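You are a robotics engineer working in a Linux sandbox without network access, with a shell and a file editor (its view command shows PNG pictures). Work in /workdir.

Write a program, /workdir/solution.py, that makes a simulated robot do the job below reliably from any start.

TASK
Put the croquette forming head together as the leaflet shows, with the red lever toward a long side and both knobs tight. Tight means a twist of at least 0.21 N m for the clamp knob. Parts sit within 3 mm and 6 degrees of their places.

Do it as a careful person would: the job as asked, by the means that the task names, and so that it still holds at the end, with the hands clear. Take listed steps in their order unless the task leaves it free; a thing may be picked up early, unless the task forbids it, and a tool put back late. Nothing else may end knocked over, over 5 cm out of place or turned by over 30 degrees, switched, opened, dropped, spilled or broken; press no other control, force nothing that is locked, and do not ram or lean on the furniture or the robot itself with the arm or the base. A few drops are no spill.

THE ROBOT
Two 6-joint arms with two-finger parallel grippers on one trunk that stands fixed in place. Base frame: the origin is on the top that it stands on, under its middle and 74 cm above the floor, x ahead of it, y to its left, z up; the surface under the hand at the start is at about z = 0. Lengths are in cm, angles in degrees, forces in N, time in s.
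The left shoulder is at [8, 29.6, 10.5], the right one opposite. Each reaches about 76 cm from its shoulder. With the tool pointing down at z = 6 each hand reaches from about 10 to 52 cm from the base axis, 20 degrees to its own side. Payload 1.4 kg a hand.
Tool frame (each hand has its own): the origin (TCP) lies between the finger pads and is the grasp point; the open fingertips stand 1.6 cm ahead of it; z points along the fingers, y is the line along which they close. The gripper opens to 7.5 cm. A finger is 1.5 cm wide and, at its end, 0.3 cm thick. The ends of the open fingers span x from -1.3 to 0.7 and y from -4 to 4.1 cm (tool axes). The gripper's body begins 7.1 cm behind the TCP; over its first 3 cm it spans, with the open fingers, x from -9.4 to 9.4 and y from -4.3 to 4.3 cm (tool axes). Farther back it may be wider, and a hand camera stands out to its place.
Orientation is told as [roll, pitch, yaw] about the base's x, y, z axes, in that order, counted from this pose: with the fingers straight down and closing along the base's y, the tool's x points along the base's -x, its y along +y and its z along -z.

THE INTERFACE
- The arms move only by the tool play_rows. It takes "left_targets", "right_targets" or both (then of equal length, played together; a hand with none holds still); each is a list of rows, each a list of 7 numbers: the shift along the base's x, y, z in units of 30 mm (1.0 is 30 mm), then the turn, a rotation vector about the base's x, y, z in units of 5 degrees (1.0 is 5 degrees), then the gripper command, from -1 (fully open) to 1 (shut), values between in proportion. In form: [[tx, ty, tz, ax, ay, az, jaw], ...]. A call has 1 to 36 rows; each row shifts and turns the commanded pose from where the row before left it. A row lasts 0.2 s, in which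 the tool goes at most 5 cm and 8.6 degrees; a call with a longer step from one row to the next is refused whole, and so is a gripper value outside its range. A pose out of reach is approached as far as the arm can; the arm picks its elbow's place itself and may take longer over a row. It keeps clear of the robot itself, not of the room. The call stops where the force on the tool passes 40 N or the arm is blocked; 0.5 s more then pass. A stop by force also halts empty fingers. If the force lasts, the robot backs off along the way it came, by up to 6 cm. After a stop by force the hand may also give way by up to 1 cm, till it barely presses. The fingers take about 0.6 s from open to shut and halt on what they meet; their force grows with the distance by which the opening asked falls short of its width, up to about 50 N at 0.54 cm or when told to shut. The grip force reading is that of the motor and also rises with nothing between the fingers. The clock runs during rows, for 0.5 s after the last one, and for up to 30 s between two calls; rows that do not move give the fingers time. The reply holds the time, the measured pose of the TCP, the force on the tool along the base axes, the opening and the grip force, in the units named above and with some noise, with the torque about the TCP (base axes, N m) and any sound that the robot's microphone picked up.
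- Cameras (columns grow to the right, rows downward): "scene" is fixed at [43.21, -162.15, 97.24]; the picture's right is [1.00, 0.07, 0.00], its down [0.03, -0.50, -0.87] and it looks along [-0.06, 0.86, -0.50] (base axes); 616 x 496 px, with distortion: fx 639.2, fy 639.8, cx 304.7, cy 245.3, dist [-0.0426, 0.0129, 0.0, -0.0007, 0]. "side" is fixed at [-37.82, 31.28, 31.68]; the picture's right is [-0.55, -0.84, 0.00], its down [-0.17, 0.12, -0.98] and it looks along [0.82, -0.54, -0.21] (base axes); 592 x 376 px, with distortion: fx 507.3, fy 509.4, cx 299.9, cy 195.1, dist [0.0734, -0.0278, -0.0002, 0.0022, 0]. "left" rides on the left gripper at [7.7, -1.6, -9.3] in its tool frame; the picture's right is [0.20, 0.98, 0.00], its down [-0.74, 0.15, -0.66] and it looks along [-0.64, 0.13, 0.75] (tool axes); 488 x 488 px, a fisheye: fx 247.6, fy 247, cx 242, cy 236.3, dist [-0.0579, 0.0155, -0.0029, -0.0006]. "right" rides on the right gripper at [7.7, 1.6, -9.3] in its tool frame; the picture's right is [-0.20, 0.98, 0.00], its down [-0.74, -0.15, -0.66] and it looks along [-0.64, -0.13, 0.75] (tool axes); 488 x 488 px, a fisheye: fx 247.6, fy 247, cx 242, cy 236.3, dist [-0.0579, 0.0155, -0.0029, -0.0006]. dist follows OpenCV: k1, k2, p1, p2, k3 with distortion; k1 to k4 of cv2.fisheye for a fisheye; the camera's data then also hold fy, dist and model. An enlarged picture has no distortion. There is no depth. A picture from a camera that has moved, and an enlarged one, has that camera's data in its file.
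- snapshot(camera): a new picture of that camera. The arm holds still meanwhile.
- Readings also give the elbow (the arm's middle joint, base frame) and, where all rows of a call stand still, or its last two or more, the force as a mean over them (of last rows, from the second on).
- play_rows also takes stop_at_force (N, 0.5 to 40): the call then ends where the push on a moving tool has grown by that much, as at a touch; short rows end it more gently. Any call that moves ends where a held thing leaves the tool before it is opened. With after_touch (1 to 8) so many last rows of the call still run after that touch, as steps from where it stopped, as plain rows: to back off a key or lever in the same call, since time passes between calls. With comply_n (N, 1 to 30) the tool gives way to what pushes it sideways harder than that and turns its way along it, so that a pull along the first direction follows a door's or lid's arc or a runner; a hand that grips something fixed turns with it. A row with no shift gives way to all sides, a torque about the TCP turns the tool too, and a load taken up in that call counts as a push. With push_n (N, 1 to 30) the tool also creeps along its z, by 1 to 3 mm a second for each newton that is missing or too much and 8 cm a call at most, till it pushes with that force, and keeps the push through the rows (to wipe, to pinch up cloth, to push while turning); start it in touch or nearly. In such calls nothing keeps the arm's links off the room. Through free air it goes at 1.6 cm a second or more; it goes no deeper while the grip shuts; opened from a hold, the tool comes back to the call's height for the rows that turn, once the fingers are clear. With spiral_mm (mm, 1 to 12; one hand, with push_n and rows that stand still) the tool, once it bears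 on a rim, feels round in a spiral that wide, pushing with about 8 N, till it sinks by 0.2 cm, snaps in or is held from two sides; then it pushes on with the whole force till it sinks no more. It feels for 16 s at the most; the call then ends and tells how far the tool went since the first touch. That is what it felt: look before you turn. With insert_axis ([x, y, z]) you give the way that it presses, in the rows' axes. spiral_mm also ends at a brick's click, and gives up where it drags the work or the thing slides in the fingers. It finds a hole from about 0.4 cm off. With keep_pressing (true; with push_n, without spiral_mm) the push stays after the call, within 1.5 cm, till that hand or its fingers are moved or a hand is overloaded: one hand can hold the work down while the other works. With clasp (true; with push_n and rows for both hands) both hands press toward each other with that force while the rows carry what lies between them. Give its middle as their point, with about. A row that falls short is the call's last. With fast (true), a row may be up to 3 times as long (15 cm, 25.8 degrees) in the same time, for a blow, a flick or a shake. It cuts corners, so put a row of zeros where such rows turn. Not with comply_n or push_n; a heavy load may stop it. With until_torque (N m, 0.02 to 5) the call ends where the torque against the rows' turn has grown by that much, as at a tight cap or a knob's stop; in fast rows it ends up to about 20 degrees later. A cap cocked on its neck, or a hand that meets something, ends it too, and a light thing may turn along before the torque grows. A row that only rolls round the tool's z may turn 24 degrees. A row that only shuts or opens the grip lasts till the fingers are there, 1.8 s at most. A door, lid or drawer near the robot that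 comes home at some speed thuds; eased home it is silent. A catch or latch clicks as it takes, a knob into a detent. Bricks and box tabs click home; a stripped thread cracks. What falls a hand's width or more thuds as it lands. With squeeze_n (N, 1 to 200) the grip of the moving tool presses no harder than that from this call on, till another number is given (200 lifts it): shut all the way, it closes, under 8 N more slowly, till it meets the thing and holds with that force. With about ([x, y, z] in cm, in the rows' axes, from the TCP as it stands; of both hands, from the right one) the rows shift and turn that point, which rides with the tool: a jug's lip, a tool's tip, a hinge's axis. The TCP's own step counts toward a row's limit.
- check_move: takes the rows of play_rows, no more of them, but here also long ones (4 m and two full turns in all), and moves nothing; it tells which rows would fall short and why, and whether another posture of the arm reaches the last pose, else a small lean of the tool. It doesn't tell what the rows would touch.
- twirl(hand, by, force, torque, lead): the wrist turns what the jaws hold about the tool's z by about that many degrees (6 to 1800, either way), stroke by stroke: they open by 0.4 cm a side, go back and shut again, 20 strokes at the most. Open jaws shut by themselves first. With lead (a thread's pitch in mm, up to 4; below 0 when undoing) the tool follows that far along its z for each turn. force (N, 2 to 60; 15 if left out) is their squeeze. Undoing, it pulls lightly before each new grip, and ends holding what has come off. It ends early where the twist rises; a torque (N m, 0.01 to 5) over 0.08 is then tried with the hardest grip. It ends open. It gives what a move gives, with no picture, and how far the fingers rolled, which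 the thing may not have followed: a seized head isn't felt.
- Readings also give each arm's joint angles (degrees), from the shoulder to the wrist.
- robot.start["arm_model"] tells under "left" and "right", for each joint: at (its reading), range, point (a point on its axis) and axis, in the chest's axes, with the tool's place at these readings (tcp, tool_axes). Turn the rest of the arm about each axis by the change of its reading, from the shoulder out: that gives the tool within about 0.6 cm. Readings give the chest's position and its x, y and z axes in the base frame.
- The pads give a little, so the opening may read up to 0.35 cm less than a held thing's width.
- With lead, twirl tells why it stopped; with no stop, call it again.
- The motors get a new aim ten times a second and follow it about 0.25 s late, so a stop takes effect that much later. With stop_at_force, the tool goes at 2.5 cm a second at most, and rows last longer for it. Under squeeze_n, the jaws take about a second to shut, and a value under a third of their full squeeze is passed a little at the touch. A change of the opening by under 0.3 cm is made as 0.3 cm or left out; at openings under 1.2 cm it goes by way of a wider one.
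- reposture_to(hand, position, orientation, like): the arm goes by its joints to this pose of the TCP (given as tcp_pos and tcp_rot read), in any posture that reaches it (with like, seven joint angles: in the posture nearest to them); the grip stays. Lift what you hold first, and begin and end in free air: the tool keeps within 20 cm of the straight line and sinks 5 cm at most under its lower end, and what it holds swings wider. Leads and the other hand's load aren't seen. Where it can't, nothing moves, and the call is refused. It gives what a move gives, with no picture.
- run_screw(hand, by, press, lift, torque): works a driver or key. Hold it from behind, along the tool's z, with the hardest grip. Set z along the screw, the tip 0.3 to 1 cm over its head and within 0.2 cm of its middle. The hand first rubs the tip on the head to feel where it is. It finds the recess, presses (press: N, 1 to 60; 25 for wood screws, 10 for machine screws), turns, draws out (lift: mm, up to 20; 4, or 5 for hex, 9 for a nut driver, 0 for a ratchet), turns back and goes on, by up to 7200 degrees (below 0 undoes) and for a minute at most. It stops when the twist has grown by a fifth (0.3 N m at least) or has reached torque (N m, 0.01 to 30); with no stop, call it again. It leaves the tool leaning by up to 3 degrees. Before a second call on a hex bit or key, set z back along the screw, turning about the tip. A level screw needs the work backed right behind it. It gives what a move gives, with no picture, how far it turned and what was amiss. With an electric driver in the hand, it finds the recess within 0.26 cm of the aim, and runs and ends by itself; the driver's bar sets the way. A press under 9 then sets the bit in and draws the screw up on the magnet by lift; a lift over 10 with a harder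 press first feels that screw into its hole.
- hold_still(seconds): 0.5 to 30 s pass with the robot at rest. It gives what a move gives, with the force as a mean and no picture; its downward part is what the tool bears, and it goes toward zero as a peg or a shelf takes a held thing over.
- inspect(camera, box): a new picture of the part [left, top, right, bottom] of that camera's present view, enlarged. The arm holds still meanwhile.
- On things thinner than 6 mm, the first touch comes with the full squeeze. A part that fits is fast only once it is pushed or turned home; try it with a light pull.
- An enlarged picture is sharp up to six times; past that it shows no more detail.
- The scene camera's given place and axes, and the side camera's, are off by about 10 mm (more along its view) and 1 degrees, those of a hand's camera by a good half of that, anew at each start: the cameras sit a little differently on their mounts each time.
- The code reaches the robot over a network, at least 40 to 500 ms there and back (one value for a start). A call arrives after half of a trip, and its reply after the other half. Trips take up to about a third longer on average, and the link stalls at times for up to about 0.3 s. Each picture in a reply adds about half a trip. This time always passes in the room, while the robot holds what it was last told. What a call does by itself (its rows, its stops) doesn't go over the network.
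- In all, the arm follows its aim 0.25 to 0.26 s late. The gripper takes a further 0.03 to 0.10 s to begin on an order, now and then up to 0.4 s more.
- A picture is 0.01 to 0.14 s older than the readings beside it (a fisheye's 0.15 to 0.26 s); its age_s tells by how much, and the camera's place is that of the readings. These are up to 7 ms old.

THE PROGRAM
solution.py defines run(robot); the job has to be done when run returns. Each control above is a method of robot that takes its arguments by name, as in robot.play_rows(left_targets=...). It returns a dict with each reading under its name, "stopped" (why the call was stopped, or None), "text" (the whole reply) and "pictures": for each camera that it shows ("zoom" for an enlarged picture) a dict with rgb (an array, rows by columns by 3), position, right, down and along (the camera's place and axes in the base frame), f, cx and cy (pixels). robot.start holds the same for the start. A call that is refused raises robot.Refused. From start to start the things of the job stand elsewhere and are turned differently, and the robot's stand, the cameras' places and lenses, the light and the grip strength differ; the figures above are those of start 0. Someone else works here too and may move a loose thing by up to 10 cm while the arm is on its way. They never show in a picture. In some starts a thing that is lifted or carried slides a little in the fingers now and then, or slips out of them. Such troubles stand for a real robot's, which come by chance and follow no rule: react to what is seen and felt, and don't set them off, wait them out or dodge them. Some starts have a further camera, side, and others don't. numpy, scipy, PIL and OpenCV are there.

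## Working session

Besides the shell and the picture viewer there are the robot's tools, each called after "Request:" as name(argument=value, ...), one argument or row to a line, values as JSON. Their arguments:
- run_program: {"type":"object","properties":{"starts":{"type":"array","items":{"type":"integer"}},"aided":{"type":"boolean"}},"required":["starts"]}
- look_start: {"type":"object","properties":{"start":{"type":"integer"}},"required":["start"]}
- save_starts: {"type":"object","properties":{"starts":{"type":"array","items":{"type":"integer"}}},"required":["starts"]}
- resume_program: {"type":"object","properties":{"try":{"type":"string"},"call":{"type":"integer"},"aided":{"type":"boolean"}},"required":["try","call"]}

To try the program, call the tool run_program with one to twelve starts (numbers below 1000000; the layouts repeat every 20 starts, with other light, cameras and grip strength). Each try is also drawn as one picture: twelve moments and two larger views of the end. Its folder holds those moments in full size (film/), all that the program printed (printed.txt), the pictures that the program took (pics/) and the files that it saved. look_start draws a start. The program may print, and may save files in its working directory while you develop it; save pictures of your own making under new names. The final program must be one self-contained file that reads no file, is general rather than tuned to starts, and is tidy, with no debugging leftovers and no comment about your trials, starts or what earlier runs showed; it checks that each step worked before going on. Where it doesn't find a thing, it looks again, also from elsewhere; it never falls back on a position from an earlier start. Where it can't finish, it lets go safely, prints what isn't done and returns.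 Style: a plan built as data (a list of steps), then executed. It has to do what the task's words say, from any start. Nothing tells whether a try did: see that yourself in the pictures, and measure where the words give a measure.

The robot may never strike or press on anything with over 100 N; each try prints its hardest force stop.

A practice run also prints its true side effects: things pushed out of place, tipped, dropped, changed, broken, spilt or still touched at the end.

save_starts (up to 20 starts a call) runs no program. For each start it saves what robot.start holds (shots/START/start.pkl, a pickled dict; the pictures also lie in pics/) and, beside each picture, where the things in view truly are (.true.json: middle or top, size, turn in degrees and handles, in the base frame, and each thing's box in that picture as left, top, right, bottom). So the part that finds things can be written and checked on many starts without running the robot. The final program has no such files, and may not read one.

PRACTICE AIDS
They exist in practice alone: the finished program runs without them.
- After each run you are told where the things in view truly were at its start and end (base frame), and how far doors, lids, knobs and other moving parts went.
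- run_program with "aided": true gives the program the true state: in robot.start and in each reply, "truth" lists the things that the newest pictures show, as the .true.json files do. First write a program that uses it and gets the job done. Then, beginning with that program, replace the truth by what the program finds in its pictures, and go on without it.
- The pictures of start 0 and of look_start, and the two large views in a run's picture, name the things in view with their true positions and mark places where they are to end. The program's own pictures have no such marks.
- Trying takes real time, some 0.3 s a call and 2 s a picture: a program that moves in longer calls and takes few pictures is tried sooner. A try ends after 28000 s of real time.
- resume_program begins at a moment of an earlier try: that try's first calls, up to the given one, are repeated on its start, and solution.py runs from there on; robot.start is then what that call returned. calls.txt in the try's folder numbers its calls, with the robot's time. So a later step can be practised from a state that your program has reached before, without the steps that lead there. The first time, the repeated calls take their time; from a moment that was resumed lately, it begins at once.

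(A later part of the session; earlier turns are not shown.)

Request:
run_program(
  starts=[20,21,23,25,29,31,35,37,38,55,99,104],
  aided=true,
)

```text
start 20: the program ran to its end; ended at 1683 s after 753 calls; force stops 0; side effects: none; picture: runs/037_start20/film.png
truly, at the start (base frame, cm): forming head plate middle [46.4, -19.6, 3.6], turned -47.0 degrees; iris jaw middle [26.9, -16.0, 1.5], turned -10.0 degrees; iris jaw middle [22.2, 13.5, 1.5], turned -157.0 degrees; iris jaw middle [34.5, -26.8, 1.5], turned -51.0 degrees; iris jaw middle [19.4, -24.0, 1.5], turned -50.0 degrees; iris jaw middle [37.2, -5.9, 1.5], turned -114.0 degrees; iris jaw middle [17.6, 3.3, 1.5], turned 127.0 degrees; drive ring middle [55.5, -37.0, 1.7], turned 128.0 degrees; bridge plate middle [28.1, -36.5, 0.5], turned -54.0 degrees; dough nozzle middle [63.2, -17.0, 1.7], turned -35.0 degrees; filling tube middle [65.5, -22.4, 2.2], turned -57.0 degrees; spacer sleeve middle [50.6, -8.5, 1.6], turned -139.0 degrees; spacer sleeve middle [44.9, -33.3, 1.6], turned 29.0 degrees; clamp knob middle [38.4, 5.9, 0.9], turned 59.0 degrees; clamp knob middle [26.8, 1.6, 0.9], turned 175.0 degrees; forming head leaflet middle [56.6, 11.5, 13.3], turned -44.0 degrees
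truly, at the end (base frame, cm): forming head plate middle [46.4, -19.6, 3.6], turned -47.0 degrees; iris jaw middle [49.0, -21.3, 3.1], turned -46.0 degrees; iris jaw middle [46.4, -16.6, 3.1], turned 73.0 degrees; iris jaw middle [46.3, -22.8, 3.1], turned -107.0 degrees; iris jaw middle [49.1, -18.2, 3.1], turned 14.0 degrees; iris jaw middle [43.6, -21.2, 3.1], turned -167.0 degrees; iris jaw middle [43.6, -18.1, 3.1], turned 133.0 degrees; drive ring middle [48.0, -18.2, 4.7], turned 133.0 degrees; bridge plate middle [46.4, -19.7, 5.3], turned -47.0 degrees; dough nozzle middle [63.2, -17.0, 1.7], turned -35.0 degrees; filling tube middle [65.5, -22.4, 2.2], turned -57.0 degrees; spacer sleeve middle [41.1, -14.0, 3.2], turned 73.0 degrees; spacer sleeve middle [51.8, -25.3, 3.2], turned 33.0 degrees; clamp knob middle [38.4, 5.9, 0.9], turned 59.0 degrees; clamp knob middle [26.8, 1.6, 0.9], turned 175.0 degrees
second sleeve on its stud: dropped
second sleeve on its stud: the sleeve is not where it was
second sleeve on its stud: the hand cannot get at the sleeve
bridge on the studs: dropped
bridge on the studs: the hand cannot get at the bridge
bridge on the studs: the hand cannot get at the bridge
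bridge on the studs: dropped
The forming head is put together.
calls 753 time 2230 cpu 233 MB 504

start 21: the program ran to its end; ended at 1171 s after 487 calls; force stops 0; side effects: none; picture: runs/037_start21/film.png
truly, at the start (base frame, cm): forming head plate middle [42.2, -20.5, 3.6], turned -44.0 degrees; iris jaw middle [7.5, -11.6, 1.5], turned 111.0 degrees; iris jaw middle [13.0, -1.9, 1.5], turned 78.0 degrees; iris jaw middle [27.2, 0.6, 1.5], turned 85.0 degrees; iris jaw middle [14.2, -23.8, 1.5], turned 109.0 degrees; iris jaw middle [39.3, -1.2, 1.5], turned -12.0 degrees; iris jaw middle [32.4, 7.3, 1.5], turned -135.0 degrees; drive ring middle [56.6, -32.1, 1.7], turned 131.0 degrees; bridge plate middle [35.1, -42.4, 0.5], turned -44.0 degrees; dough nozzle middle [66.1, -18.2, 1.7], turned -145.0 degrees; filling tube middle [21.9, -22.2, 2.2], turned -55.0 degrees; spacer sleeve middle [49.0, -9.3, 1.6], turned 158.0 degrees; spacer sleeve middle [33.4, -27.0, 1.6], turned 145.0 degrees; clamp knob middle [23.8, -7.9, 0.9], turned -16.0 degrees; clamp knob middle [41.5, -37.3, 0.9], turned -32.0 degrees; forming head leaflet middle [53.6, 9.8, 13.3], turned -45.0 degrees
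truly, at the end (base frame, cm): forming head plate middle [42.2, -20.5, 3.6], turned -44.0 degrees; iris jaw middle [39.4, -19.0, 3.1], turned 135.0 degrees; iris jaw middle [44.9, -21.9, 3.1], turned -43.0 degrees; iris jaw middle [44.8, -18.8, 3.1], turned 16.0 degrees; iris jaw middle [42.0, -17.3, 3.1], turned 75.0 degrees; iris jaw middle [42.3, -23.6, 3.1], turned -103.0 degrees; iris jaw middle [39.5, -22.2, 3.1], turned -164.0 degrees; drive ring middle [43.6, -19.0, 4.7], turned 135.0 degrees; bridge plate middle [42.2, -20.5, 5.3], turned -44.0 degrees; dough nozzle middle [66.1, -18.2, 1.7], turned -145.0 degrees; filling tube middle [21.9, -22.2, 2.2], turned -55.0 degrees; spacer sleeve middle [36.6, -15.0, 3.2], turned 110.0 degrees; spacer sleeve middle [47.8, -25.9, 3.2], turned 147.0 degrees; clamp knob middle [23.8, -7.9, 0.9], turned -16.0 degrees; clamp knob middle [40.8, -38.2, 0.9], turned -36.0 degrees
second sleeve on its stud: dropped
bridge on the studs: dropped
bridge on the studs: the hand cannot get at the bridge
bridge on the studs: the hand cannot get at the bridge
bridge on the studs: dropped
bridge on the studs: the arm stopped (stopped in row 5 (right hand): the held thing left the tool; the commanded pose is now the measured one)
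The forming head is put together.
calls 487 time 1554 cpu 119 MB 474

start 23: the program ran to its end; ended at 2109 s after 953 calls; force stops 0; side effects: fh nozzle on the floor; picture: runs/037_start23/film.png
truly, at the start (base frame, cm): forming head plate middle [46.1, -14.4, 3.6], turned -117.0 degrees; iris jaw middle [41.5, 8.2, 1.5], turned -30.0 degrees; iris jaw middle [30.3, -9.6, 1.5], turned 81.0 degrees; iris jaw middle [16.9, 11.4, 1.5], turned -27.0 degrees; iris jaw middle [17.4, -2.9, 1.5], turned -142.0 degrees; iris jaw middle [34.1, 2.5, 1.5], turned 74.0 degrees; iris jaw middle [28.4, 10.5, 1.5], turned -120.0 degrees; drive ring middle [54.6, -32.4, 1.7], turned -35.0 degrees; bridge plate middle [26.0, -34.9, 0.5], turned -56.0 degrees; dough nozzle middle [43.8, -41.7, 1.7], turned 77.0 degrees; filling tube middle [15.2, -10.5, 2.2], turned 80.0 degrees; spacer sleeve middle [51.6, -0.4, 1.6], turned -73.0 degrees; spacer sleeve middle [32.0, -26.6, 1.6], turned -62.0 degrees; clamp knob middle [32.1, 16.1, 0.9], turned 51.0 degrees; clamp knob middle [60.8, -18.4, 0.9], turned 67.0 degrees; forming head leaflet middle [53.7, 16.9, 13.3], turned -45.0 degrees
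truly, at the end (base frame, cm): forming head plate middle [46.1, -14.4, 3.6], turned -117.0 degrees; iris jaw middle [48.4, -16.4, 3.1], turned -57.0 degrees; iris jaw middle [49.0, -13.4, 3.1], turned 3.0 degrees; iris jaw middle [45.4, -17.4, 3.1], turned -116.0 degrees; iris jaw middle [43.7, -12.3, 3.1], turned 122.0 degrees; iris jaw middle [46.6, -11.3, 3.1], turned 62.0 degrees; iris jaw middle [43.1, -15.4, 3.1], turned -178.0 degrees; drive ring middle [47.9, -15.4, 4.7], turned 63.0 degrees; bridge plate middle [46.0, -14.4, 5.3], turned 62.0 degrees; dough nozzle middle [65.6, -38.8, -72.3], turned -94.0 degrees; filling tube middle [15.2, -10.5, 2.2], turned 80.0 degrees; spacer sleeve middle [49.7, -7.4, 3.2], turned -84.0 degrees; spacer sleeve middle [42.5, -21.3, 3.2], turned -56.0 degrees; clamp knob middle [42.5, -21.3, 7.4], turned 5.0 degrees; clamp knob middle [49.7, -7.4, 7.4], turned 96.0 degrees
second sleeve on its stud: dropped
bridge on the studs: dropped
bridge on the studs: dropped
nozzle in the bridge: dropped
nozzle in the bridge: the nozzle is not where it was
nozzle in the bridge: no nozzle was found
nozzle in the bridge: no nozzle was found
nozzle in the bridge: no nozzle was found
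nozzle in the bridge: the fingers missed the nozzle
Not done: nozzle in the bridge; filling tube in the nozzle
calls 953 time 2809 cpu 331 MB 503

start 25: the program ran to its end; ended at 1860 s after 849 calls; force stops 0; side effects: none; picture: runs/037_start25/film.png
truly, at the start (base frame, cm): forming head plate middle [36.1, -13.5, 3.6], turned -48.0 degrees; iris jaw middle [12.6, -15.3, 1.5], turned 110.0 degrees; iris jaw middle [33.5, 13.3, 1.5], turned -151.0 degrees; iris jaw middle [18.6, -2.1, 1.5], turned 46.0 degrees; iris jaw middle [25.9, 6.0, 1.5], turned 35.0 degrees; iris jaw middle [10.9, 12.6, 1.5], turned -18.0 degrees; iris jaw middle [50.3, -4.0, 1.5], turned -133.0 degrees; drive ring middle [51.0, -23.6, 1.7], turned 137.0 degrees; bridge plate middle [30.3, -38.6, 0.5], turned 147.0 degrees; dough nozzle middle [58.2, -13.4, 1.7], turned 174.0 degrees; filling tube middle [56.5, -6.8, 2.2], turned 28.0 degrees; spacer sleeve middle [61.0, -25.8, 1.6], turned 93.0 degrees; spacer sleeve middle [20.7, -13.1, 1.6], turned -107.0 degrees; clamp knob middle [24.1, -17.3, 0.9], turned 156.0 degrees; clamp knob middle [44.0, 0.5, 0.9], turned 142.0 degrees; forming head leaflet middle [53.6, 16.9, 13.3], turned -45.0 degrees
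truly, at the end (base frame, cm): forming head plate middle [36.1, -13.5, 3.6], turned -48.0 degrees; iris jaw middle [33.4, -11.9, 3.1], turned 131.0 degrees; iris jaw middle [36.1, -10.4, 3.1], turned 72.0 degrees; iris jaw middle [38.7, -15.2, 3.1], turned -48.0 degrees; iris jaw middle [35.9, -16.7, 3.1], turned -108.0 degrees; iris jaw middle [33.3, -15.1, 3.1], turned -169.0 degrees; iris jaw middle [38.8, -12.1, 3.1], turned 13.0 degrees; drive ring middle [37.6, -12.2, 4.7], turned 132.0 degrees; bridge plate middle [36.1, -13.6, 5.3], turned 132.0 degrees; dough nozzle middle [36.0, -13.7, 6.6], turned 174.0 degrees; filling tube middle [36.0, -13.7, 7.5], turned -154.0 degrees; spacer sleeve middle [30.9, -7.7, 3.2], turned 144.0 degrees; spacer sleeve middle [41.2, -19.4, 3.2], turned -135.0 degrees; clamp knob middle [41.2, -19.4, 7.4], turned 137.0 degrees; clamp knob middle [30.9, -7.7, 7.4], turned 143.0 degrees
second sleeve on its stud: dropped
bridge on the studs: dropped
bridge on the studs: dropped
nozzle in the bridge: dropped
filling tube in the nozzle: dropped
filling tube in the nozzle: the hand cannot get at the tube
filling tube in the nozzle: dropped
The forming head is put together.
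calls 849 time 2388 cpu 292 MB 514

start 29: the program ran to its end; ended at 882 s after 425 calls; force stops 0; side effects: none; picture: runs/037_start29/film.png
truly, at the start (base frame, cm): forming head plate middle [42.0, -12.5, 3.6], turned -34.0 degrees; iris jaw middle [15.9, -20.0, 1.5], turned -102.0 degrees; iris jaw middle [18.8, 1.5, 1.5], turned 92.0 degrees; iris jaw middle [42.3, 7.1, 1.5], turned -127.0 degrees; iris jaw middle [9.2, -11.9, 1.5], turned 85.0 degrees; iris jaw middle [28.1, 7.5, 1.5], turned -60.0 degrees; iris jaw middle [21.8, -10.0, 1.5], turned 38.0 degrees; drive ring middle [54.8, -24.8, 1.7], turned 135.0 degrees; bridge plate middle [30.5, -21.7, 0.5], turned -42.0 degrees; dough nozzle middle [61.0, -11.3, 1.7], turned 92.0 degrees; filling tube middle [50.6, -2.7, 2.2], turned -109.0 degrees; spacer sleeve middle [43.4, -32.2, 1.6], turned 106.0 degrees; spacer sleeve middle [50.2, -35.0, 1.6], turned 38.0 degrees; clamp knob middle [27.1, 18.9, 0.9], turned 167.0 degrees; clamp knob middle [24.3, -26.2, 0.9], turned -179.0 degrees; forming head leaflet middle [53.6, 16.9, 13.3], turned -45.0 degrees
truly, at the end (base frame, cm): forming head plate middle [42.0, -12.5, 3.6], turned -34.0 degrees; iris jaw middle [39.0, -11.6, 3.1], turned 146.0 degrees; iris jaw middle [44.2, -10.4, 3.1], turned 26.0 degrees; iris jaw middle [41.3, -9.4, 3.1], turned 85.0 degrees; iris jaw middle [44.9, -13.4, 3.1], turned -34.0 degrees; iris jaw middle [39.7, -14.6, 3.1], turned -154.0 degrees; iris jaw middle [42.7, -15.6, 3.1], turned -95.0 degrees; drive ring middle [43.2, -10.6, 4.7], turned 147.0 degrees; bridge plate middle [42.0, -12.5, 5.3], turned -34.0 degrees; dough nozzle middle [61.0, -11.3, 1.7], turned 92.0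 degrees; filling tube middle [50.6, -2.7, 2.2], turned -109.0 degrees; spacer sleeve middle [48.5, -16.8, 3.2], turned 125.0 degrees; spacer sleeve middle [35.5, -8.2, 3.2], turned 17.0 degrees; clamp knob middle [27.1, 18.9, 0.9], turned 167.0 degrees; clamp knob middle [24.3, -26.2, 0.9], turned -179.0 degrees
second sleeve on its stud: dropped
bridge on the studs: dropped
bridge on the studs: dropped
The forming head is put together.
calls 425 time 1256 cpu 111 MB 493

start 31: the program ran to its end; ended at 1436 s after 570 calls; force stops 0; side effects: none; picture: runs/037_start31/film.png
truly, at the start (base frame, cm): forming head plate middle [40.6, -12.2, 3.6], turned -44.0 degrees; iris jaw middle [18.8, -4.4, 1.5], turned -154.0 degrees; iris jaw middle [50.5, -2.2, 1.5], turned -33.0 degrees; iris jaw middle [15.4, -18.4, 1.5], turned -92.0 degrees; iris jaw middle [16.2, 13.0, 1.5], turned -90.0 degrees; iris jaw middle [28.5, -0.9, 1.5], turned -151.0 degrees; iris jaw middle [26.0, 9.3, 1.5], turned 12.0 degrees; drive ring middle [56.7, -25.8, 1.7], turned 129.0 degrees; bridge plate middle [31.1, -18.8, 0.5], turned -43.0 degrees; dough nozzle middle [35.6, -39.5, 1.7], turned -131.0 degrees; filling tube middle [41.4, 2.4, 2.2], turned -105.0 degrees; spacer sleeve middle [44.3, -31.5, 1.6], turned -84.0 degrees; spacer sleeve middle [23.3, -32.8, 1.6], turned 107.0 degrees; clamp knob middle [28.8, -36.5, 0.9], turned 93.0 degrees; clamp knob middle [58.4, -9.1, 0.9], turned 10.0 degrees; forming head leaflet middle [54.2, 15.4, 13.3], turned -45.0 degrees
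truly, at the end (base frame, cm): forming head plate middle [40.6, -12.2, 3.6], turned -44.0 degrees; iris jaw middle [37.8, -10.8, 3.1], turned 137.0 degrees; iris jaw middle [43.2, -10.5, 3.1], turned 17.0 degrees; iris jaw middle [43.3, -13.6, 3.1], turned -43.0 degrees; iris jaw middle [40.5, -9.1, 3.1], turned 76.0 degrees; iris jaw middle [38.0, -13.9, 3.1], turned -164.0 degrees; iris jaw middle [40.8, -15.3, 3.1], turned -103.0 degrees; drive ring middle [42.1, -10.7, 4.7], turned 137.0 degrees; bridge plate middle [31.1, -18.8, 0.5], turned -43.0 degrees; dough nozzle middle [35.6, -39.5, 1.7], turned -131.0 degrees; filling tube middle [41.4, 2.4, 2.2], turned -105.0 degrees; spacer sleeve middle [46.2, -17.6, 3.2], turned -84.0 degrees; spacer sleeve middle [32.8, -9.3, 2.5], turned -18.0 degrees; clamp knob middle [28.8, -36.5, 0.9], turned 93.0 degrees; clamp knob middle [58.4, -9.1, 0.9], turned 10.0 degrees
second sleeve on its stud: dropped
second sleeve on its stud: the sleeve is not where it was
second sleeve on its stud: the hand cannot get at the sleeve
second sleeve on its stud: the sleeve is not where it was
second sleeve on its stud: the sleeve is not where it was
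second sleeve on its stud: the sleeve is not where it was
Not done: second sleeve on its stud; bridge on the studs
calls 570 time 1795 cpu 226 MB 450

start 35: the program ran to its end; ended at 1214 s after 578 calls; force stops 0; side effects: none; picture: runs/037_start35/film.png
truly, at the start (base frame, cm): forming head plate middle [43.6, -24.4, 3.6], turned -40.0 degrees; iris jaw middle [26.4, -42.5, 1.5], turned -179.0 degrees; iris jaw middle [14.4, -2.0, 1.5], turned 19.0 degrees; iris jaw middle [25.8, -23.5, 1.5], turned -139.0 degrees; iris jaw middle [14.1, -25.0, 1.5], turned 54.0 degrees; iris jaw middle [39.2, -3.4, 1.5], turned -169.0 degrees; iris jaw middle [28.7, -15.1, 1.5], turned -148.0 degrees; drive ring middle [58.3, -35.4, 1.7], turned 135.0 degrees; bridge plate middle [36.6, -34.2, 0.5], turned -45.0 degrees; dough nozzle middle [47.3, -9.8, 1.7], turned -25.0 degrees; filling tube middle [25.2, -8.4, 2.2], turned -133.0 degrees; spacer sleeve middle [53.9, -20.7, 1.6], turned -21.0 degrees; spacer sleeve middle [68.1, -38.1, 1.6], turned -116.0 degrees; clamp knob middle [50.5, -15.8, 0.9], turned -22.0 degrees; clamp knob middle [45.1, -44.8, 0.9], turned -153.0 degrees; forming head leaflet middle [54.0, 8.1, 13.3], turned -44.0 degrees
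truly, at the end (base frame, cm): forming head plate middle [43.6, -24.4, 3.6], turned -40.0 degrees; iris jaw middle [41.0, -26.3, 3.1], turned -160.0 degrees; iris jaw middle [43.9, -27.6, 3.1], turned -100.0 degrees; iris jaw middle [46.4, -25.7, 3.1], turned -39.0 degrees; iris jaw middle [43.2, -21.4, 3.1], turned 80.0 degrees; iris jaw middle [46.1, -22.6, 3.1], turned 19.0 degrees; iris jaw middle [40.7, -23.2, 3.1], turned 139.0 degrees; drive ring middle [45.0, -22.8, 4.7], turned 140.0 degrees; bridge plate middle [36.7, -34.5, 0.5], turned -44.0 degrees; dough nozzle middle [47.3, -9.8, 1.7], turned -25.0 degrees; filling tube middle [25.2, -8.4, 2.2], turned -133.0 degrees; spacer sleeve middle [53.9, -20.7, 1.6], turned -21.0 degrees; spacer sleeve middle [68.1, -38.1, 1.6], turned -116.0 degrees; clamp knob middle [50.5, -15.8, 0.9], turned -22.0 degrees; clamp knob middle [45.1, -44.8, 0.9], turned -153.0 degrees
jaw 2 on its pin: dropped
jaw 4 on its pin: dropped
jaw 6 on its pin: dropped
drive ring over the pegs: dropped
drive ring over the pegs: dropped
The forming head is put together.
calls 578 time 1603 cpu 170 MB 510

start 37: the program ran to its end; ended at 1208 s after 561 calls; force stops 0; side effects: none; picture: runs/037_start37/film.png
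truly, at the start (base frame, cm): forming head plate middle [42.2, -23.0, 3.6], turned -51.0 degrees; iris jaw middle [29.9, -47.2, 1.5], turned 11.0 degrees; iris jaw middle [17.6, -34.4, 1.5], turned -22.0 degrees; iris jaw middle [12.2, -17.5, 1.5], turned -114.0 degrees; iris jaw middle [24.0, -7.5, 1.5], turned -85.0 degrees; iris jaw middle [36.9, -2.1, 1.5], turned -29.0 degrees; iris jaw middle [29.1, 4.2, 1.5], turned 78.0 degrees; drive ring middle [63.2, -28.0, 1.7], turned -45.0 degrees; bridge plate middle [31.0, -29.5, 0.5], turned -48.0 degrees; dough nozzle middle [49.0, -8.9, 1.7], turned -138.0 degrees; filling tube middle [42.7, -7.0, 2.2], turned 33.0 degrees; spacer sleeve middle [39.9, -42.5, 1.6], turned 108.0 degrees; spacer sleeve middle [31.8, -39.7, 1.6], turned 43.0 degrees; clamp knob middle [20.3, 7.1, 0.9], turned -58.0 degrees; clamp knob middle [58.2, -15.1, 0.9], turned 44.0 degrees; forming head leaflet middle [53.7, 9.8, 13.3], turned -45.0 degrees
truly, at the end (base frame, cm): forming head plate middle [42.2, -23.0, 3.6], turned -51.0 degrees; iris jaw middle [39.6, -21.2, 3.1], turned 129.0 degrees; iris jaw middle [42.4, -19.8, 3.1], turned 68.0 degrees; iris jaw middle [44.9, -21.6, 3.1], turned 8.0 degrees; iris jaw middle [39.3, -24.4, 3.1], turned -171.0 degrees; iris jaw middle [41.9, -26.1, 3.1], turned -110.0 degrees; iris jaw middle [44.7, -24.7, 3.1], turned -50.0 degrees; drive ring middle [43.7, -21.6, 4.7], turned 129.0 degrees; bridge plate middle [42.1, -23.0, 5.3], turned -51.0 degrees; dough nozzle middle [49.0, -8.9, 1.7], turned -138.0 degrees; filling tube middle [42.7, -6.6, 2.2], turned 34.0 degrees; spacer sleeve middle [37.3, -16.9, 3.2], turned 99.0 degrees; spacer sleeve middle [47.1, -29.1, 3.2],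 turned 66.0 degrees; clamp knob middle [20.3, 7.1, 0.9], turned -58.0 degrees; clamp knob middle [58.2, -15.1, 0.9], turned 44.0 degrees
second sleeve on its stud: dropped
bridge on the studs: dropped
bridge on the studs: dropped
The forming head is put together.
calls 561 time 1727 cpu 151 MB 506

start 38: the program ran to its end; ended at 1757 s after 826 calls; force stops 0; side effects: none; picture: runs/037_start38/film.png
truly, at the start (base frame, cm): forming head plate middle [39.4, -22.4, 3.6], turned -45.0 degrees; iris jaw middle [20.9, -36.0, 1.5], turned 29.0 degrees; iris jaw middle [35.3, -4.3, 1.5], turned 69.0 degrees; iris jaw middle [10.8, -18.4, 1.5], turned -8.0 degrees; iris jaw middle [23.1, -10.7, 1.5], turned -110.0 degrees; iris jaw middle [11.0, -3.3, 1.5], turned 38.0 degrees; iris jaw middle [30.1, 7.5, 1.5], turned 103.0 degrees; drive ring middle [57.7, -32.3, 1.7], turned -134.0 degrees; bridge plate middle [29.4, -29.1, 0.5], turned -44.0 degrees; dough nozzle middle [62.2, -22.7, 1.7], turned 141.0 degrees; filling tube middle [68.7, -18.5, 2.2], turned -7.0 degrees; spacer sleeve middle [45.8, -33.6, 1.6], turned -23.0 degrees; spacer sleeve middle [49.5, -41.5, 1.6], turned 76.0 degrees; clamp knob middle [46.2, -2.4, 0.9], turned -40.0 degrees; clamp knob middle [51.0, -18.9, 0.9], turned -24.0 degrees; forming head leaflet middle [53.8, 9.8, 13.3], turned -45.0 degrees
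truly, at the end (base frame, cm): forming head plate middle [39.4, -22.5, 3.6], turned -45.0 degrees; iris jaw middle [36.6, -20.9, 3.1], turned 135.0 degrees; iris jaw middle [42.1, -24.0, 3.1], turned -44.0 degrees; iris jaw middle [39.2, -19.4, 3.1], turned 74.0 degrees; iris jaw middle [36.7, -24.1, 3.1], turned -164.0 degrees; iris jaw middle [39.4, -25.6, 3.1], turned -105.0 degrees; iris jaw middle [42.0, -20.9, 3.1], turned 17.0 degrees; drive ring middle [40.9, -21.0, 4.7], turned 134.0 degrees; bridge plate middle [29.4, -29.1, 0.5], turned -44.0 degrees; dough nozzle middle [62.2, -22.7, 1.7], turned 141.0 degrees; filling tube middle [68.7, -18.5, 2.2], turned -7.0 degrees; spacer sleeve middle [45.8, -33.6, 1.6], turned -23.0 degrees; spacer sleeve middle [49.5, -41.5, 1.6], turned 76.0 degrees; clamp knob middle [46.2, -2.4, 0.9], turned -40.0 degrees; clamp knob middle [51.0, -18.9, 0.9], turned -24.0 degrees
jaw 2 on its pin: dropped
jaw 4 on its pin: dropped
jaw 5 on its pin: the arm stopped (it fell short)
jaw 6 on its pin: dropped
drive ring over the pegs: dropped
drive ring over the pegs: dropped
The forming head is put together.
calls 826 time 2129 cpu 244 MB 512

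start 55: the program ran to its end; ended at 514 s after 255 calls; force stops 0; side effects: none; picture: runs/037_start55/film.png
truly, at the start (base frame, cm): forming head plate middle [43.6, -24.4, 3.6], turned -40.0 degrees; iris jaw middle [26.4, -42.5, 1.5], turned -179.0 degrees; iris jaw middle [14.4, -2.0, 1.5], turned 19.0 degrees; iris jaw middle [25.8, -23.5, 1.5], turned -139.0 degrees; iris jaw middle [14.1, -25.0, 1.5], turned 54.0 degrees; iris jaw middle [39.2, -3.4, 1.5], turned -169.0 degrees; iris jaw middle [28.7, -15.1, 1.5], turned -148.0 degrees; drive ring middle [58.3, -35.4, 1.7], turned 135.0 degrees; bridge plate middle [36.6, -34.2, 0.5], turned -45.0 degrees; dough nozzle middle [47.3, -9.8, 1.7], turned -25.0 degrees; filling tube middle [25.2, -8.4, 2.2], turned -133.0 degrees; spacer sleeve middle [53.9, -20.7, 1.6], turned -21.0 degrees; spacer sleeve middle [68.1, -38.1, 1.6], turned -116.0 degrees; clamp knob middle [50.5, -15.8, 0.9], turned -22.0 degrees; clamp knob middle [45.1, -44.8, 0.9], turned -153.0 degrees; forming head leaflet middle [54.0, 8.1, 13.3], turned -44.0 degrees
truly, at the end (base frame, cm): forming head plate middle [43.6, -24.4, 3.6], turned -40.0 degrees; iris jaw middle [41.0, -26.3, 3.1], turned -160.0 degrees; iris jaw middle [43.8, -27.6, 3.1], turned -99.0 degrees; iris jaw middle [46.4, -25.8, 3.1], turned -39.0 degrees; iris jaw middle [43.2, -21.4, 3.1], turned 80.0 degrees; iris jaw middle [46.1, -22.7, 3.1], turned 21.0 degrees; iris jaw middle [40.7, -23.2, 3.1], turned 139.0 degrees; drive ring middle [45.0, -22.9, 4.7], turned 139.0 degrees; bridge plate middle [36.6, -34.2, 0.5], turned -45.0 degrees; dough nozzle middle [47.3, -9.8, 1.7], turned -25.0 degrees; filling tube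 middle [25.2, -8.4, 2.2], turned -133.0 degrees; spacer sleeve middle [53.9, -20.7, 1.6], turned -21.0 degrees; spacer sleeve middle [68.1, -38.1, 1.6], turned -116.0 degrees; clamp knob middle [50.5, -15.8, 0.9], turned -22.0 degrees; clamp knob middle [45.1, -44.8, 0.9], turned -153.0 degrees
The forming head is put together.
calls 255 time 797 cpu 70 MB 464

start 99: the program ran to its end; ended at 471 s after 232 calls; force stops 0; side effects: none; picture: runs/037_start99/film.png
truly, at the start (base frame, cm): forming head plate middle [39.6, -13.5, 3.6], turned -49.0 degrees; iris jaw middle [22.5, -27.3, 1.5], turned -159.0 degrees; iris jaw middle [43.6, 5.2, 1.5], turned 81.0 degrees; iris jaw middle [13.6, -6.3, 1.5], turned -161.0 degrees; iris jaw middle [31.6, 0.6, 1.5], turned 40.0 degrees; iris jaw middle [18.4, 8.6, 1.5], turned 82.0 degrees; iris jaw middle [27.5, 18.1, 1.5], turned 153.0 degrees; drive ring middle [55.3, -25.9, 1.7], turned 134.0 degrees; bridge plate middle [29.7, -33.3, 0.5], turned -131.0 degrees; dough nozzle middle [61.2, -9.1, 1.7], turned -47.0 degrees; filling tube middle [31.0, -20.8, 2.2], turned -77.0 degrees; spacer sleeve middle [39.6, -41.1, 1.6], turned -10.0 degrees; spacer sleeve middle [51.6, -8.5, 1.6], turned -145.0 degrees; clamp knob middle [54.3, -13.0, 0.9], turned -106.0 degrees; clamp knob middle [30.9, -42.7, 0.9], turned -171.0 degrees; forming head leaflet middle [51.6, 19.5, 13.3], turned -45.0 degrees
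truly, at the end (base frame, cm): forming head plate middle [39.6, -13.5, 3.6], turned -49.0 degrees; iris jaw middle [36.8, -15.0, 3.1], turned -169.0 degrees; iris jaw middle [42.4, -12.1, 3.1], turned 11.0 degrees; iris jaw middle [36.9, -11.8, 3.1], turned 131.0 degrees; iris jaw middle [39.4, -16.7, 3.1], turned -109.0 degrees; iris jaw middle [42.2, -15.3, 3.1], turned -49.0 degrees; iris jaw middle [39.7, -10.4, 3.1], turned 71.0 degrees; drive ring middle [41.1, -12.2, 4.7], turned 131.0 degrees; bridge plate middle [29.7, -33.3, 0.5], turned -131.0 degrees; dough nozzle middle [61.2, -9.1, 1.7], turned -47.0 degrees; filling tube middle [31.0, -20.8, 2.2], turned -77.0 degrees; spacer sleeve middle [39.6, -41.1, 1.6], turned -10.0 degrees; spacer sleeve middle [51.6, -8.5, 1.6], turned -145.0 degrees; clamp knob middle [54.3, -13.0, 0.9], turned -106.0 degrees; clamp knob middle [30.9, -42.7, 0.9], turned -171.0 degrees
The forming head is put together.
calls 232 time 736 cpu 64 MB 463

start 104: the program ran to its end; ended at 605 s after 264 calls; force stops 0; side effects: none; picture: runs/037_start104/film.png
truly, at the start (base frame, cm): forming head plate middle [45.2, -30.2, 3.6], turned -43.0 degrees; iris jaw middle [29.5, -3.8, 1.5], turned 144.0 degrees; iris jaw middle [35.9, 1.5, 1.5], turned 52.0 degrees; iris jaw middle [25.1, -10.3, 1.5], turned 133.0 degrees; iris jaw middle [28.2, -22.9, 1.5], turned 39.0 degrees; iris jaw middle [33.7, -15.7, 1.5], turned -124.0 degrees; iris jaw middle [42.2, -4.8, 1.5], turned 151.0 degrees; drive ring middle [61.3, -39.9, 1.7], turned 131.0 degrees; bridge plate middle [27.0, -43.6, 0.5], turned 7.0 degrees; dough nozzle middle [61.3, -24.3, 1.7], turned -49.0 degrees; filling tube middle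 [56.1, -19.1, 2.2], turned -61.0 degrees; spacer sleeve middle [48.4, -44.7, 1.6], turned -179.0 degrees; spacer sleeve middle [41.6, -55.5, 1.6], turned 146.0 degrees; clamp knob middle [23.6, -27.9, 0.9], turned 165.0 degrees; clamp knob middle [46.3, -12.2, 0.9], turned 172.0 degrees; forming head leaflet middle [61.7, 2.1, 13.3], turned -45.0 degrees
truly, at the end (base frame, cm): forming head plate middle [45.2, -30.2, 3.6], turned -43.0 degrees; iris jaw middle [42.3, -28.8, 3.1], turned 137.0 degrees; iris jaw middle [45.3, -33.2, 3.1], turned -102.0 degrees; iris jaw middle [47.7, -28.4, 3.1], turned 15.0 degrees; iris jaw middle [47.9, -31.5, 3.1], turned -42.0 degrees; iris jaw middle [42.5, -31.9, 3.1], turned -162.0 degrees; iris jaw middle [44.9, -27.0, 3.1], turned 77.0 degrees; drive ring middle [46.5, -28.6, 4.7], turned 137.0 degrees; bridge plate middle [27.0, -43.6, 0.5], turned 7.0 degrees; dough nozzle middle [61.3, -24.3, 1.7], turned -49.0 degrees; filling tube middle [56.1, -19.1, 2.2], turned -61.0 degrees; spacer sleeve middle [48.4, -44.7, 1.6], turned -179.0 degrees; spacer sleeve middle [41.6, -55.5, 1.6], turned 146.0 degrees; clamp knob middle [23.6, -27.9, 0.9], turned 165.0 degrees; clamp knob middle [46.3, -12.2, 0.9], turned 172.0 degrees
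jaw 6 on its pin: the jaw is not where it was
The forming head is put together.
calls 264 time 873 cpu 72 MB 466
```

```bash
cd /workdir; for r in 31 20 25 23; do echo == $r; grep -E "SNATCH|TROUBLE|ASKEW|SETDOWN|DROPPED|RAKE|ONSEAT|  part |FORGET" runs/037_start$r/log.txt | awk '$1>200' | cut -c1-190 | head -48; done
```

```text
== 31
 284  908 DROPPED sleeve at [34.35 -7.28 11.88] plate [ 40.26 -12.41]
 285  909 TROUBLE second sleeve on its stud: dropped
 286  909   FORGET sleeve [34.54 -7.11 10.22]
 291  918 ONSEAT [array([1.98, 0.15])] ['sleeve']
 325 1010   part sleeve [ 52.18 -62.27] 41 0.0
 328 1030   FORGET sleeve [ 52.18 -62.27   0.89]
 328 1030 TROUBLE second sleeve on its stud: the sleeve is not where it was
 333 1044 ONSEAT [array([1. , 0.4])] ['sleeve']
 367 1162   part sleeve [ 48.77 -72.81] 45 0.0
 367 1164   FORGET sleeve [ 48.77 -72.81   0.89]
 367 1164 TROUBLE second sleeve on its stud: the hand cannot get at the sleeve
 371 1186 ONSEAT [array([1.98, 0.22])] ['sleeve']
 403 1277   part sleeve [ 51.72 -64.46] 41 0.0
 407 1296   FORGET sleeve [ 51.72 -64.46   0.89]
 407 1296 TROUBLE second sleeve on its stud: the sleeve is not where it was
 412 1309 ONSEAT [array([2.  , 0.14])] ['sleeve']
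 461 1481 ASKEW sleeve near [ 51.72 -64.46   0.89] 7 views -> False
 477 1529 ASKEW sleeve near [ 40.14 -12.03   0.  ] 8 views -> [32.8 -9.5  2.6] up [0.31 0.95 0.01] tilt 89 minz 1.67
 477 1529   part sleeve [32.84 -9.46] 2 0.0
 477 1531   RAKE [32.8 -9.5  2.6] up [0.31 0.95 0.01] tilt 89 minz 1.67
 488 1581   RAKED
 488 1581   FORGET sleeve [32.84 -9.46  2.57]
 523 1659   part sleeve [ 56.69 -54.42] 45 0.0
 527 1675   FORGET sleeve [ 56.69 -54.42   0.89]
 527 1675 TROUBLE second sleeve on its stud: the sleeve is not where it was
 532 1686 ONSEAT [array([2.  , 0.23])] ['sleeve']
 564 1775   part sleeve [ 46.53 -69.6 ] 37 0.0
 568 1791   FORGET sleeve [ 46.53 -69.6    0.89]
 568 1791 TROUBLE second sleeve on its stud: the sleeve is not where it was
 570 1795 TROUBLE Not done: second sleeve on its stud; bridge on the studs
 570 1795 TROUBLE calls 570 time 1795 cpu 226 MB 450
== 20
 284  928 DROPPED sleeve at [ 40.59 -14.78  12.47] plate [ 46.35 -20.37]
 285  929 TROUBLE second sleeve on its stud: dropped
 286  930   FORGET sleeve [ 40.97 -14.63  11.27]
 291  939 ONSEAT [array([1.83, 0.22])] ['sleeve']
 325 1020   part sleeve [ 53.04 -62.4 ] -138 0.0
 328 1038   FORGET sleeve [ 53.04 -62.4    0.89]
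 328 1038 TROUBLE second sleeve on its stud: the sleeve is not where it was
 333 1048 ONSEAT [array([1.  , 0.33])] ['sleeve']
 367 1156   part sleeve [ 48.19 -73.46] 40 0.0
 367 1158   FORGET sleeve [ 48.19 -73.46   0.89]
 367 1158 TROUBLE second sleeve on its stud: the hand cannot get at the sleeve
 371 1182 ONSEAT [array([2.  , 0.24])] ['sleeve']
 416 1326 ASKEW sleeve near [ 48.19 -73.46   0.89] 6 views -> False
 432 1378 ASKEW sleeve near [ 46.24 -20.2    0.  ] 8 views -> [ 44.1 -12.2   2.8] up [ 0.76  0.65 -0.01] tilt 91 minz 1.87
 432 1378   part sleeve [ 44.05 -12.16] 3 -0.0
 432 1378   SNATCH open 3.5 roll 0 width 1.8 z [ 0.24 -0.3  -0.92] y [-0.61  0.69 -0.39] q [ 35.  44.  67.  67. 111.  -5.]
 443 1423   SNATCHED w 1.61 [ 44.1 -12.1   2.8] up [ 0.76  0.65 -0.01] tilt 91 minz 1.89 [-0.01 -0.14 -0.29  0.22 -0.22 -0.35] [-0.5  1.5  0.8]
 446 1443   SETDOWN sleeve [21.   7.1  0.9] up [0.37 0.93 0.  ] tilt 90 minz 0.00
 456 1493   FORGET sleeve [21.    7.09  0.89]
 463 1507   part sleeve [21.55  7.02] -112 0.0
 476 1543   SETDOWN sleeve [23.2 -7.9  1.6] up [ 0.07 -0.07  0.99] tilt 6 minz -0.05
 531 1698 DROPPED bridge at [ 46.09 -20.    11.96] plate [ 46.31 -20.18]
 532 1699 TROUBLE bridge on the studs: dropped
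 533 1700   FORGET bridge [ 46.35 -20.18  10.18]
 538 1708 ONSEAT [array([2.  , 0.24])] ['bridge']
 544 1719   part bridge [ 41.21 -28.34] 132 1.0
 544 1719   FORGET bridge [ 41.21 -28.34   0.  ]
 544 1719 TROUBLE bridge on the studs: the hand cannot get at the bridge
 548 1727 ONSEAT [array([2.  , 0.25])] ['bridge']
 554 1738   part bridge [ 41.21 -28.39] 132 1.0
 554 1738   FORGET bridge [ 41.21 -28.39   0.  ]
 554 1738 TROUBLE bridge on the studs: the hand cannot get at the bridge
 558 1746 ONSEAT [array([2.  , 0.21])] ['bridge']
 564 1758   part bridge [ 41.05 -28.65] 132 1.0
 564 1758   FORGET bridge [ 41.05 -28.65   0.  ]
 580 1817 ASKEW bridge near [ 41.05 -28.65   0.  ] 8 views -> [ 41.4 -28.4  -0. ] up [-0.02 -0.02  1.  ] tilt 2 minz -0.07
 580 1817   part bridge [ 41.37 -28.43] 132 1.0
 580 1818   SNATCH open 3.0 roll 0 width 1.25 z [ 0.25 -0.23 -0.94] y [0.74 0.67 0.03] q [  2.  11. 117.  36. 102.  49.]
 591 1845   SNATCHED w 1.40 [ 41.3 -28.7   0.2] up [ 0.01 -0.    1.  ] tilt 0 minz 0.18 [ 0.01  0.1   0.04 -0.14 -0.15  0.22] [0.4 1.3 1. ]
 594 1850   SETDOWN bridge [ 34. -32.  -0.] up [0. 0. 1.] tilt 0 minz 0.00
 604 1871   FORGET bridge [ 33.95 -31.95   0.  ]
 611 1884   part bridge [ 33.36 -32.02] -1 1.0
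 626 1919 DROPPED bridge at [ 46.3  -20.18  10.77] plate [ 46.31 -20.16]
 627 1920 TROUBLE bridge on the studs: dropped
 628 1921   FORGET bridge [ 46.37 -20.25   9.01]
 633 1930 ONSEAT [array([2.  , 0.22])] ['bridge']
 681 2056 ASKEW bridge near [ 46.37 -20.25   9.01] 8 views -> [ 41.2 -25.8   2. ] up [-0.44 -0.52  0.73] tilt 43 minz 0.15
 681 2056   part bridge [ 41.18 -25.82] 133 0.7
== 25
 266  833 DROPPED sleeve at [30.81 -8.24 11.62] plate [ 36.25 -13.72]
 267  834 TROUBLE second sleeve on its stud: dropped
 268  834   FORGET sleeve [31.31 -7.86 10.33]
 273  842 ONSEAT [array([2.  , 0.79])] ['sleeve']
 273  842   part sleeve [31.1  -7.68] 131 1.0
 300  890 DROPPED bridge at [ 36.22 -25.6   10.55] plate [ 36.17 -13.68]
 301  890 TROUBLE bridge on the studs: dropped
 302  891   FORGET bridge [ 36.27 -25.56   8.83]
 307  898 ONSEAT [array([2.  , 0.25])] ['bridge']
 313  910   part bridge [ 32.1  -36.33] 144 1.0
 328  940 DROPPED bridge at [ 36.09 -13.6   10.22] plate [ 36.29 -13.62]
 329  941 TROUBLE bridge on the studs: dropped
 330  942   FORGET bridge [ 36.2  -13.7    8.41]
 335  951 ONSEAT [array([2.  , 0.78])] ['bridge']
 335  951   part bridge [ 36.2  -13.54] 131 1.0
 412 1174 DROPPED nozzle at [ 35.59 -14.19  11.66] plate [ 36.15 -13.65]
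 413 1175 TROUBLE nozzle in the bridge: dropped
 414 1176   FORGET nozzle [ 36.17 -13.85  10.  ]
 419 1186 ONSEAT [array([2.  , 0.79])] ['nozzle']
 419 1186   part nozzle [ 36.27 -13.56] 131 1.0
 446 1247 DROPPED tube at [ 36.07 -13.82  16.  ] plate [ 36.17 -13.67]
 447 1248 TROUBLE filling tube in the nozzle: dropped
 448 1248   FORGET tube [ 36.37 -13.67  13.28]
 453 1257 ONSEAT [array([1.03, 0.33])] ['tube']
 503 1417 ASKEW tube near [ 36.37 -13.67  13.28] 8 views -> False
 519 1476 ASKEW tube near [ 36.25 -13.63   0.  ] 8 views -> False
 551 1561   part tube [ 44.37 -10.67] -92 0.1
 551 1565   FORGET tube [ 44.37 -10.67   1.07]
 551 1565 TROUBLE filling tube in the nozzle: the hand cannot get at the tube
 555 1582 ONSEAT [array([1.74, 0.31])] ['tube']
 605 1724 ASKEW tube near [ 44.37 -10.67   1.07] 8 views -> [ 44.1 -11.    2. ] up [-0.43 -0.62  0.66] tilt 49 minz -0.01
 605 1724   part tube [ 44.08 -11.03] 0 0.7
 605 1730   RAKE [ 44.1 -11.    2. ] up [-0.43 -0.62  0.66] tilt 49 minz -0.01
 618 1800   RAKED
 618 1800   FORGET tube [ 44.08 -11.03   1.99]
 669 1938 ASKEW tube near [ 44.08 -11.03   1.99] 8 views -> [ 44.1 -11.6   1.9] up [-0.38 -0.66  0.65] tilt 50 minz -0.05
 669 1938   part tube [ 44.12 -11.59] -3 0.6
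 669 1941   SNATCH open 3.3 roll 18 width 2.4 z [ 0.13  0.23 -0.96] y [-0.54  0.83  0.12] q [22. 32. 84. 52. 80. -9.]
 680 1966   SNATCHED w 2.55 [ 44.  -11.5   2.2] up [-0.36 -0.66  0.66] tilt 49 minz 0.19 [ 0.05 -0.1   0.11  0.17 -0.2  -0.07] [1.6 0.2 2. ]
 683 1974   SETDOWN tube [ 33.9 -28.1   2.1] up [0. 0. 1.] tilt 0 minz 0.00
 693 1999   FORGET tube [ 33.92 -28.07   2.2 ]
 726 2078   part tube [ 35.97 -30.14] -98 0.1
 739 2109   SETDOWN tube [25.9  4.5  2.2] up [0.05 0.09 0.99] tilt 6 minz 0.03
 761 2148 DROPPED tube at [ 36.05 -13.41  16.63] plate [ 36.31 -13.5 ]
 762 2148 TROUBLE filling tube in the nozzle: dropped
 763 2149   FORGET tube [ 36.17 -13.4   13.93]
 768 2155 ONSEAT [array([1.63, 0.34])] ['tube']
 802 2232   part tube [ 21.14 -18.42] -98 0.1
== 23
 280  911 DROPPED sleeve at [48.31 -6.85 12.06] plate [ 45.31 -13.59]
 281  912 TROUBLE second sleeve on its stud: dropped
 282  913   FORGET sleeve [48.74 -6.59 10.48]
 287  921 ONSEAT [array([1.57, 0.4 ])] ['sleeve']
 293  935   part sleeve [49.73 -4.02] 0 1.0
 338 1065 DROPPED bridge at [ 36.64 -26.54  12.45] plate [ 45.24 -13.52]
 339 1066 TROUBLE bridge on the studs: dropped
 340 1067   FORGET bridge [ 36.89 -26.51  10.69]
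 345 1076 ONSEAT [array([2.  , 0.21])] ['bridge']
 351 1090   part bridge [ 31.24 -30.46] 159 1.0
 364 1123 DROPPED bridge at [ 45.13 -14.1   12.03] plate [ 45.27 -13.8 ]
 365 1124 TROUBLE bridge on the studs: dropped
 366 1125   FORGET bridge [ 45.24 -13.87  10.18]
 371 1134 ONSEAT [array([2.  , 0.21])] ['bridge']
 419 1284 ASKEW bridge near [ 45.24 -13.87  10.18] 8 views -> [ 44.5 -14.9   4.9] up [-0.02  0.07  1.  ] tilt 4 minz 4.63
 419 1284   part bridge [ 44.51 -14.92] 35 1.0
 419 1284   SNATCH open 7.2 roll 0 width 5.5 z [ 0.16  0.03 -0.99] y [-0.58  0.82 -0.07] q [ 24.  32.  76.  60.  94. -15.]
 430 1325   SNATCHED w 5.55 [ 44.6 -14.9   4.8] up [ 0.01 -0.    1.  ] tilt 1 minz 4.81 [-0.11 -0.03  0.    0.16 -0.36 -0.06] [-0.9 -2.3  0.1]
 433 1335   SETDOWN bridge [ 26.2 -10.5  -0. ] up [0. 0. 1.] tilt 0 minz 0.00
 443 1362   FORGET bridge [ 26.15 -10.54   0.  ]
 450 1379   part bridge [ 25.87 -10.92] 45 1.0
 547 1699 DROPPED nozzle at [ 44.94 -13.75  13.86] plate [ 45.23 -13.53]
 548 1700 TROUBLE nozzle in the bridge: dropped
 549 1701   FORGET nozzle [ 45.19 -13.66  12.01]
 554 1709 ONSEAT [array([1.65, 0.3 ])] ['nozzle']
 588 1801   part nozzle [ 62.79 -52.41] 76 0.0
 591 1826   FORGET nozzle [ 62.79 -52.41   1.98]
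 591 1826 TROUBLE nozzle in the bridge: the nozzle is not where it was
 596 1835 ONSEAT [array([2. , 0.2])] ['nozzle']
 641 1966 ASKEW nozzle near [ 62.79 -52.41   1.98] 6 views -> False
 657 2011 ASKEW nozzle near [ 45.21 -13.61   0.  ] 8 views -> False
 691 2111 TROUBLE nozzle in the bridge: no nozzle was found
 695 2125 ONSEAT [array([1.66, 0.3 ])] ['nozzle']
 741 2219 ASKEW nozzle near [ 62.79 -52.41   1.98] 6 views -> False
 757 2256 ASKEW nozzle near [ 45.23 -13.81   0.  ] 8 views -> False
 789 2325 TROUBLE nozzle in the bridge: no nozzle was found
 793 2342 ONSEAT [array([2.  , 0.16])] ['nozzle']
 839 2494 ASKEW nozzle near [ 62.79 -52.41   1.98] 6 views -> False
 855 2552 ASKEW nozzle near [ 45.26 -13.74   0.  ] 8 views -> False
 889 2663 TROUBLE nozzle in the bridge: no nozzle was found
 893 2679 ONSEAT [array([2. , 0.2])] ['nozzle']
 938 2784 ASKEW nozzle near [ 62.79 -52.41   1.98] 6 views -> [ 57.9 -35.8   1.8] up [ 0.71 -0.69  0.1 ] tilt 84 minz -0.28
 938 2784   part nozzle [ 57.88 -35.83] -24 0.1
 938 2784   SNATCH open 5.1 roll 0 width 3.4 z [ 0.31  0.18 -0.93] y [-0.71  0.69 -0.1 ] q [ -7.  49.  57.  55.  79. -54.]
 951 2806   FORGET nozzle [ 57.65 -35.58   1.7 ]
 951 2806 TROUBLE nozzle in the bridge: the fingers missed the nozzle
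 953 2809 TROUBLE Not done: nozzle in the bridge; filling tube in the nozzle
 953 2809 TROUBLE calls 953 time 2809 cpu 331 MB 503
```

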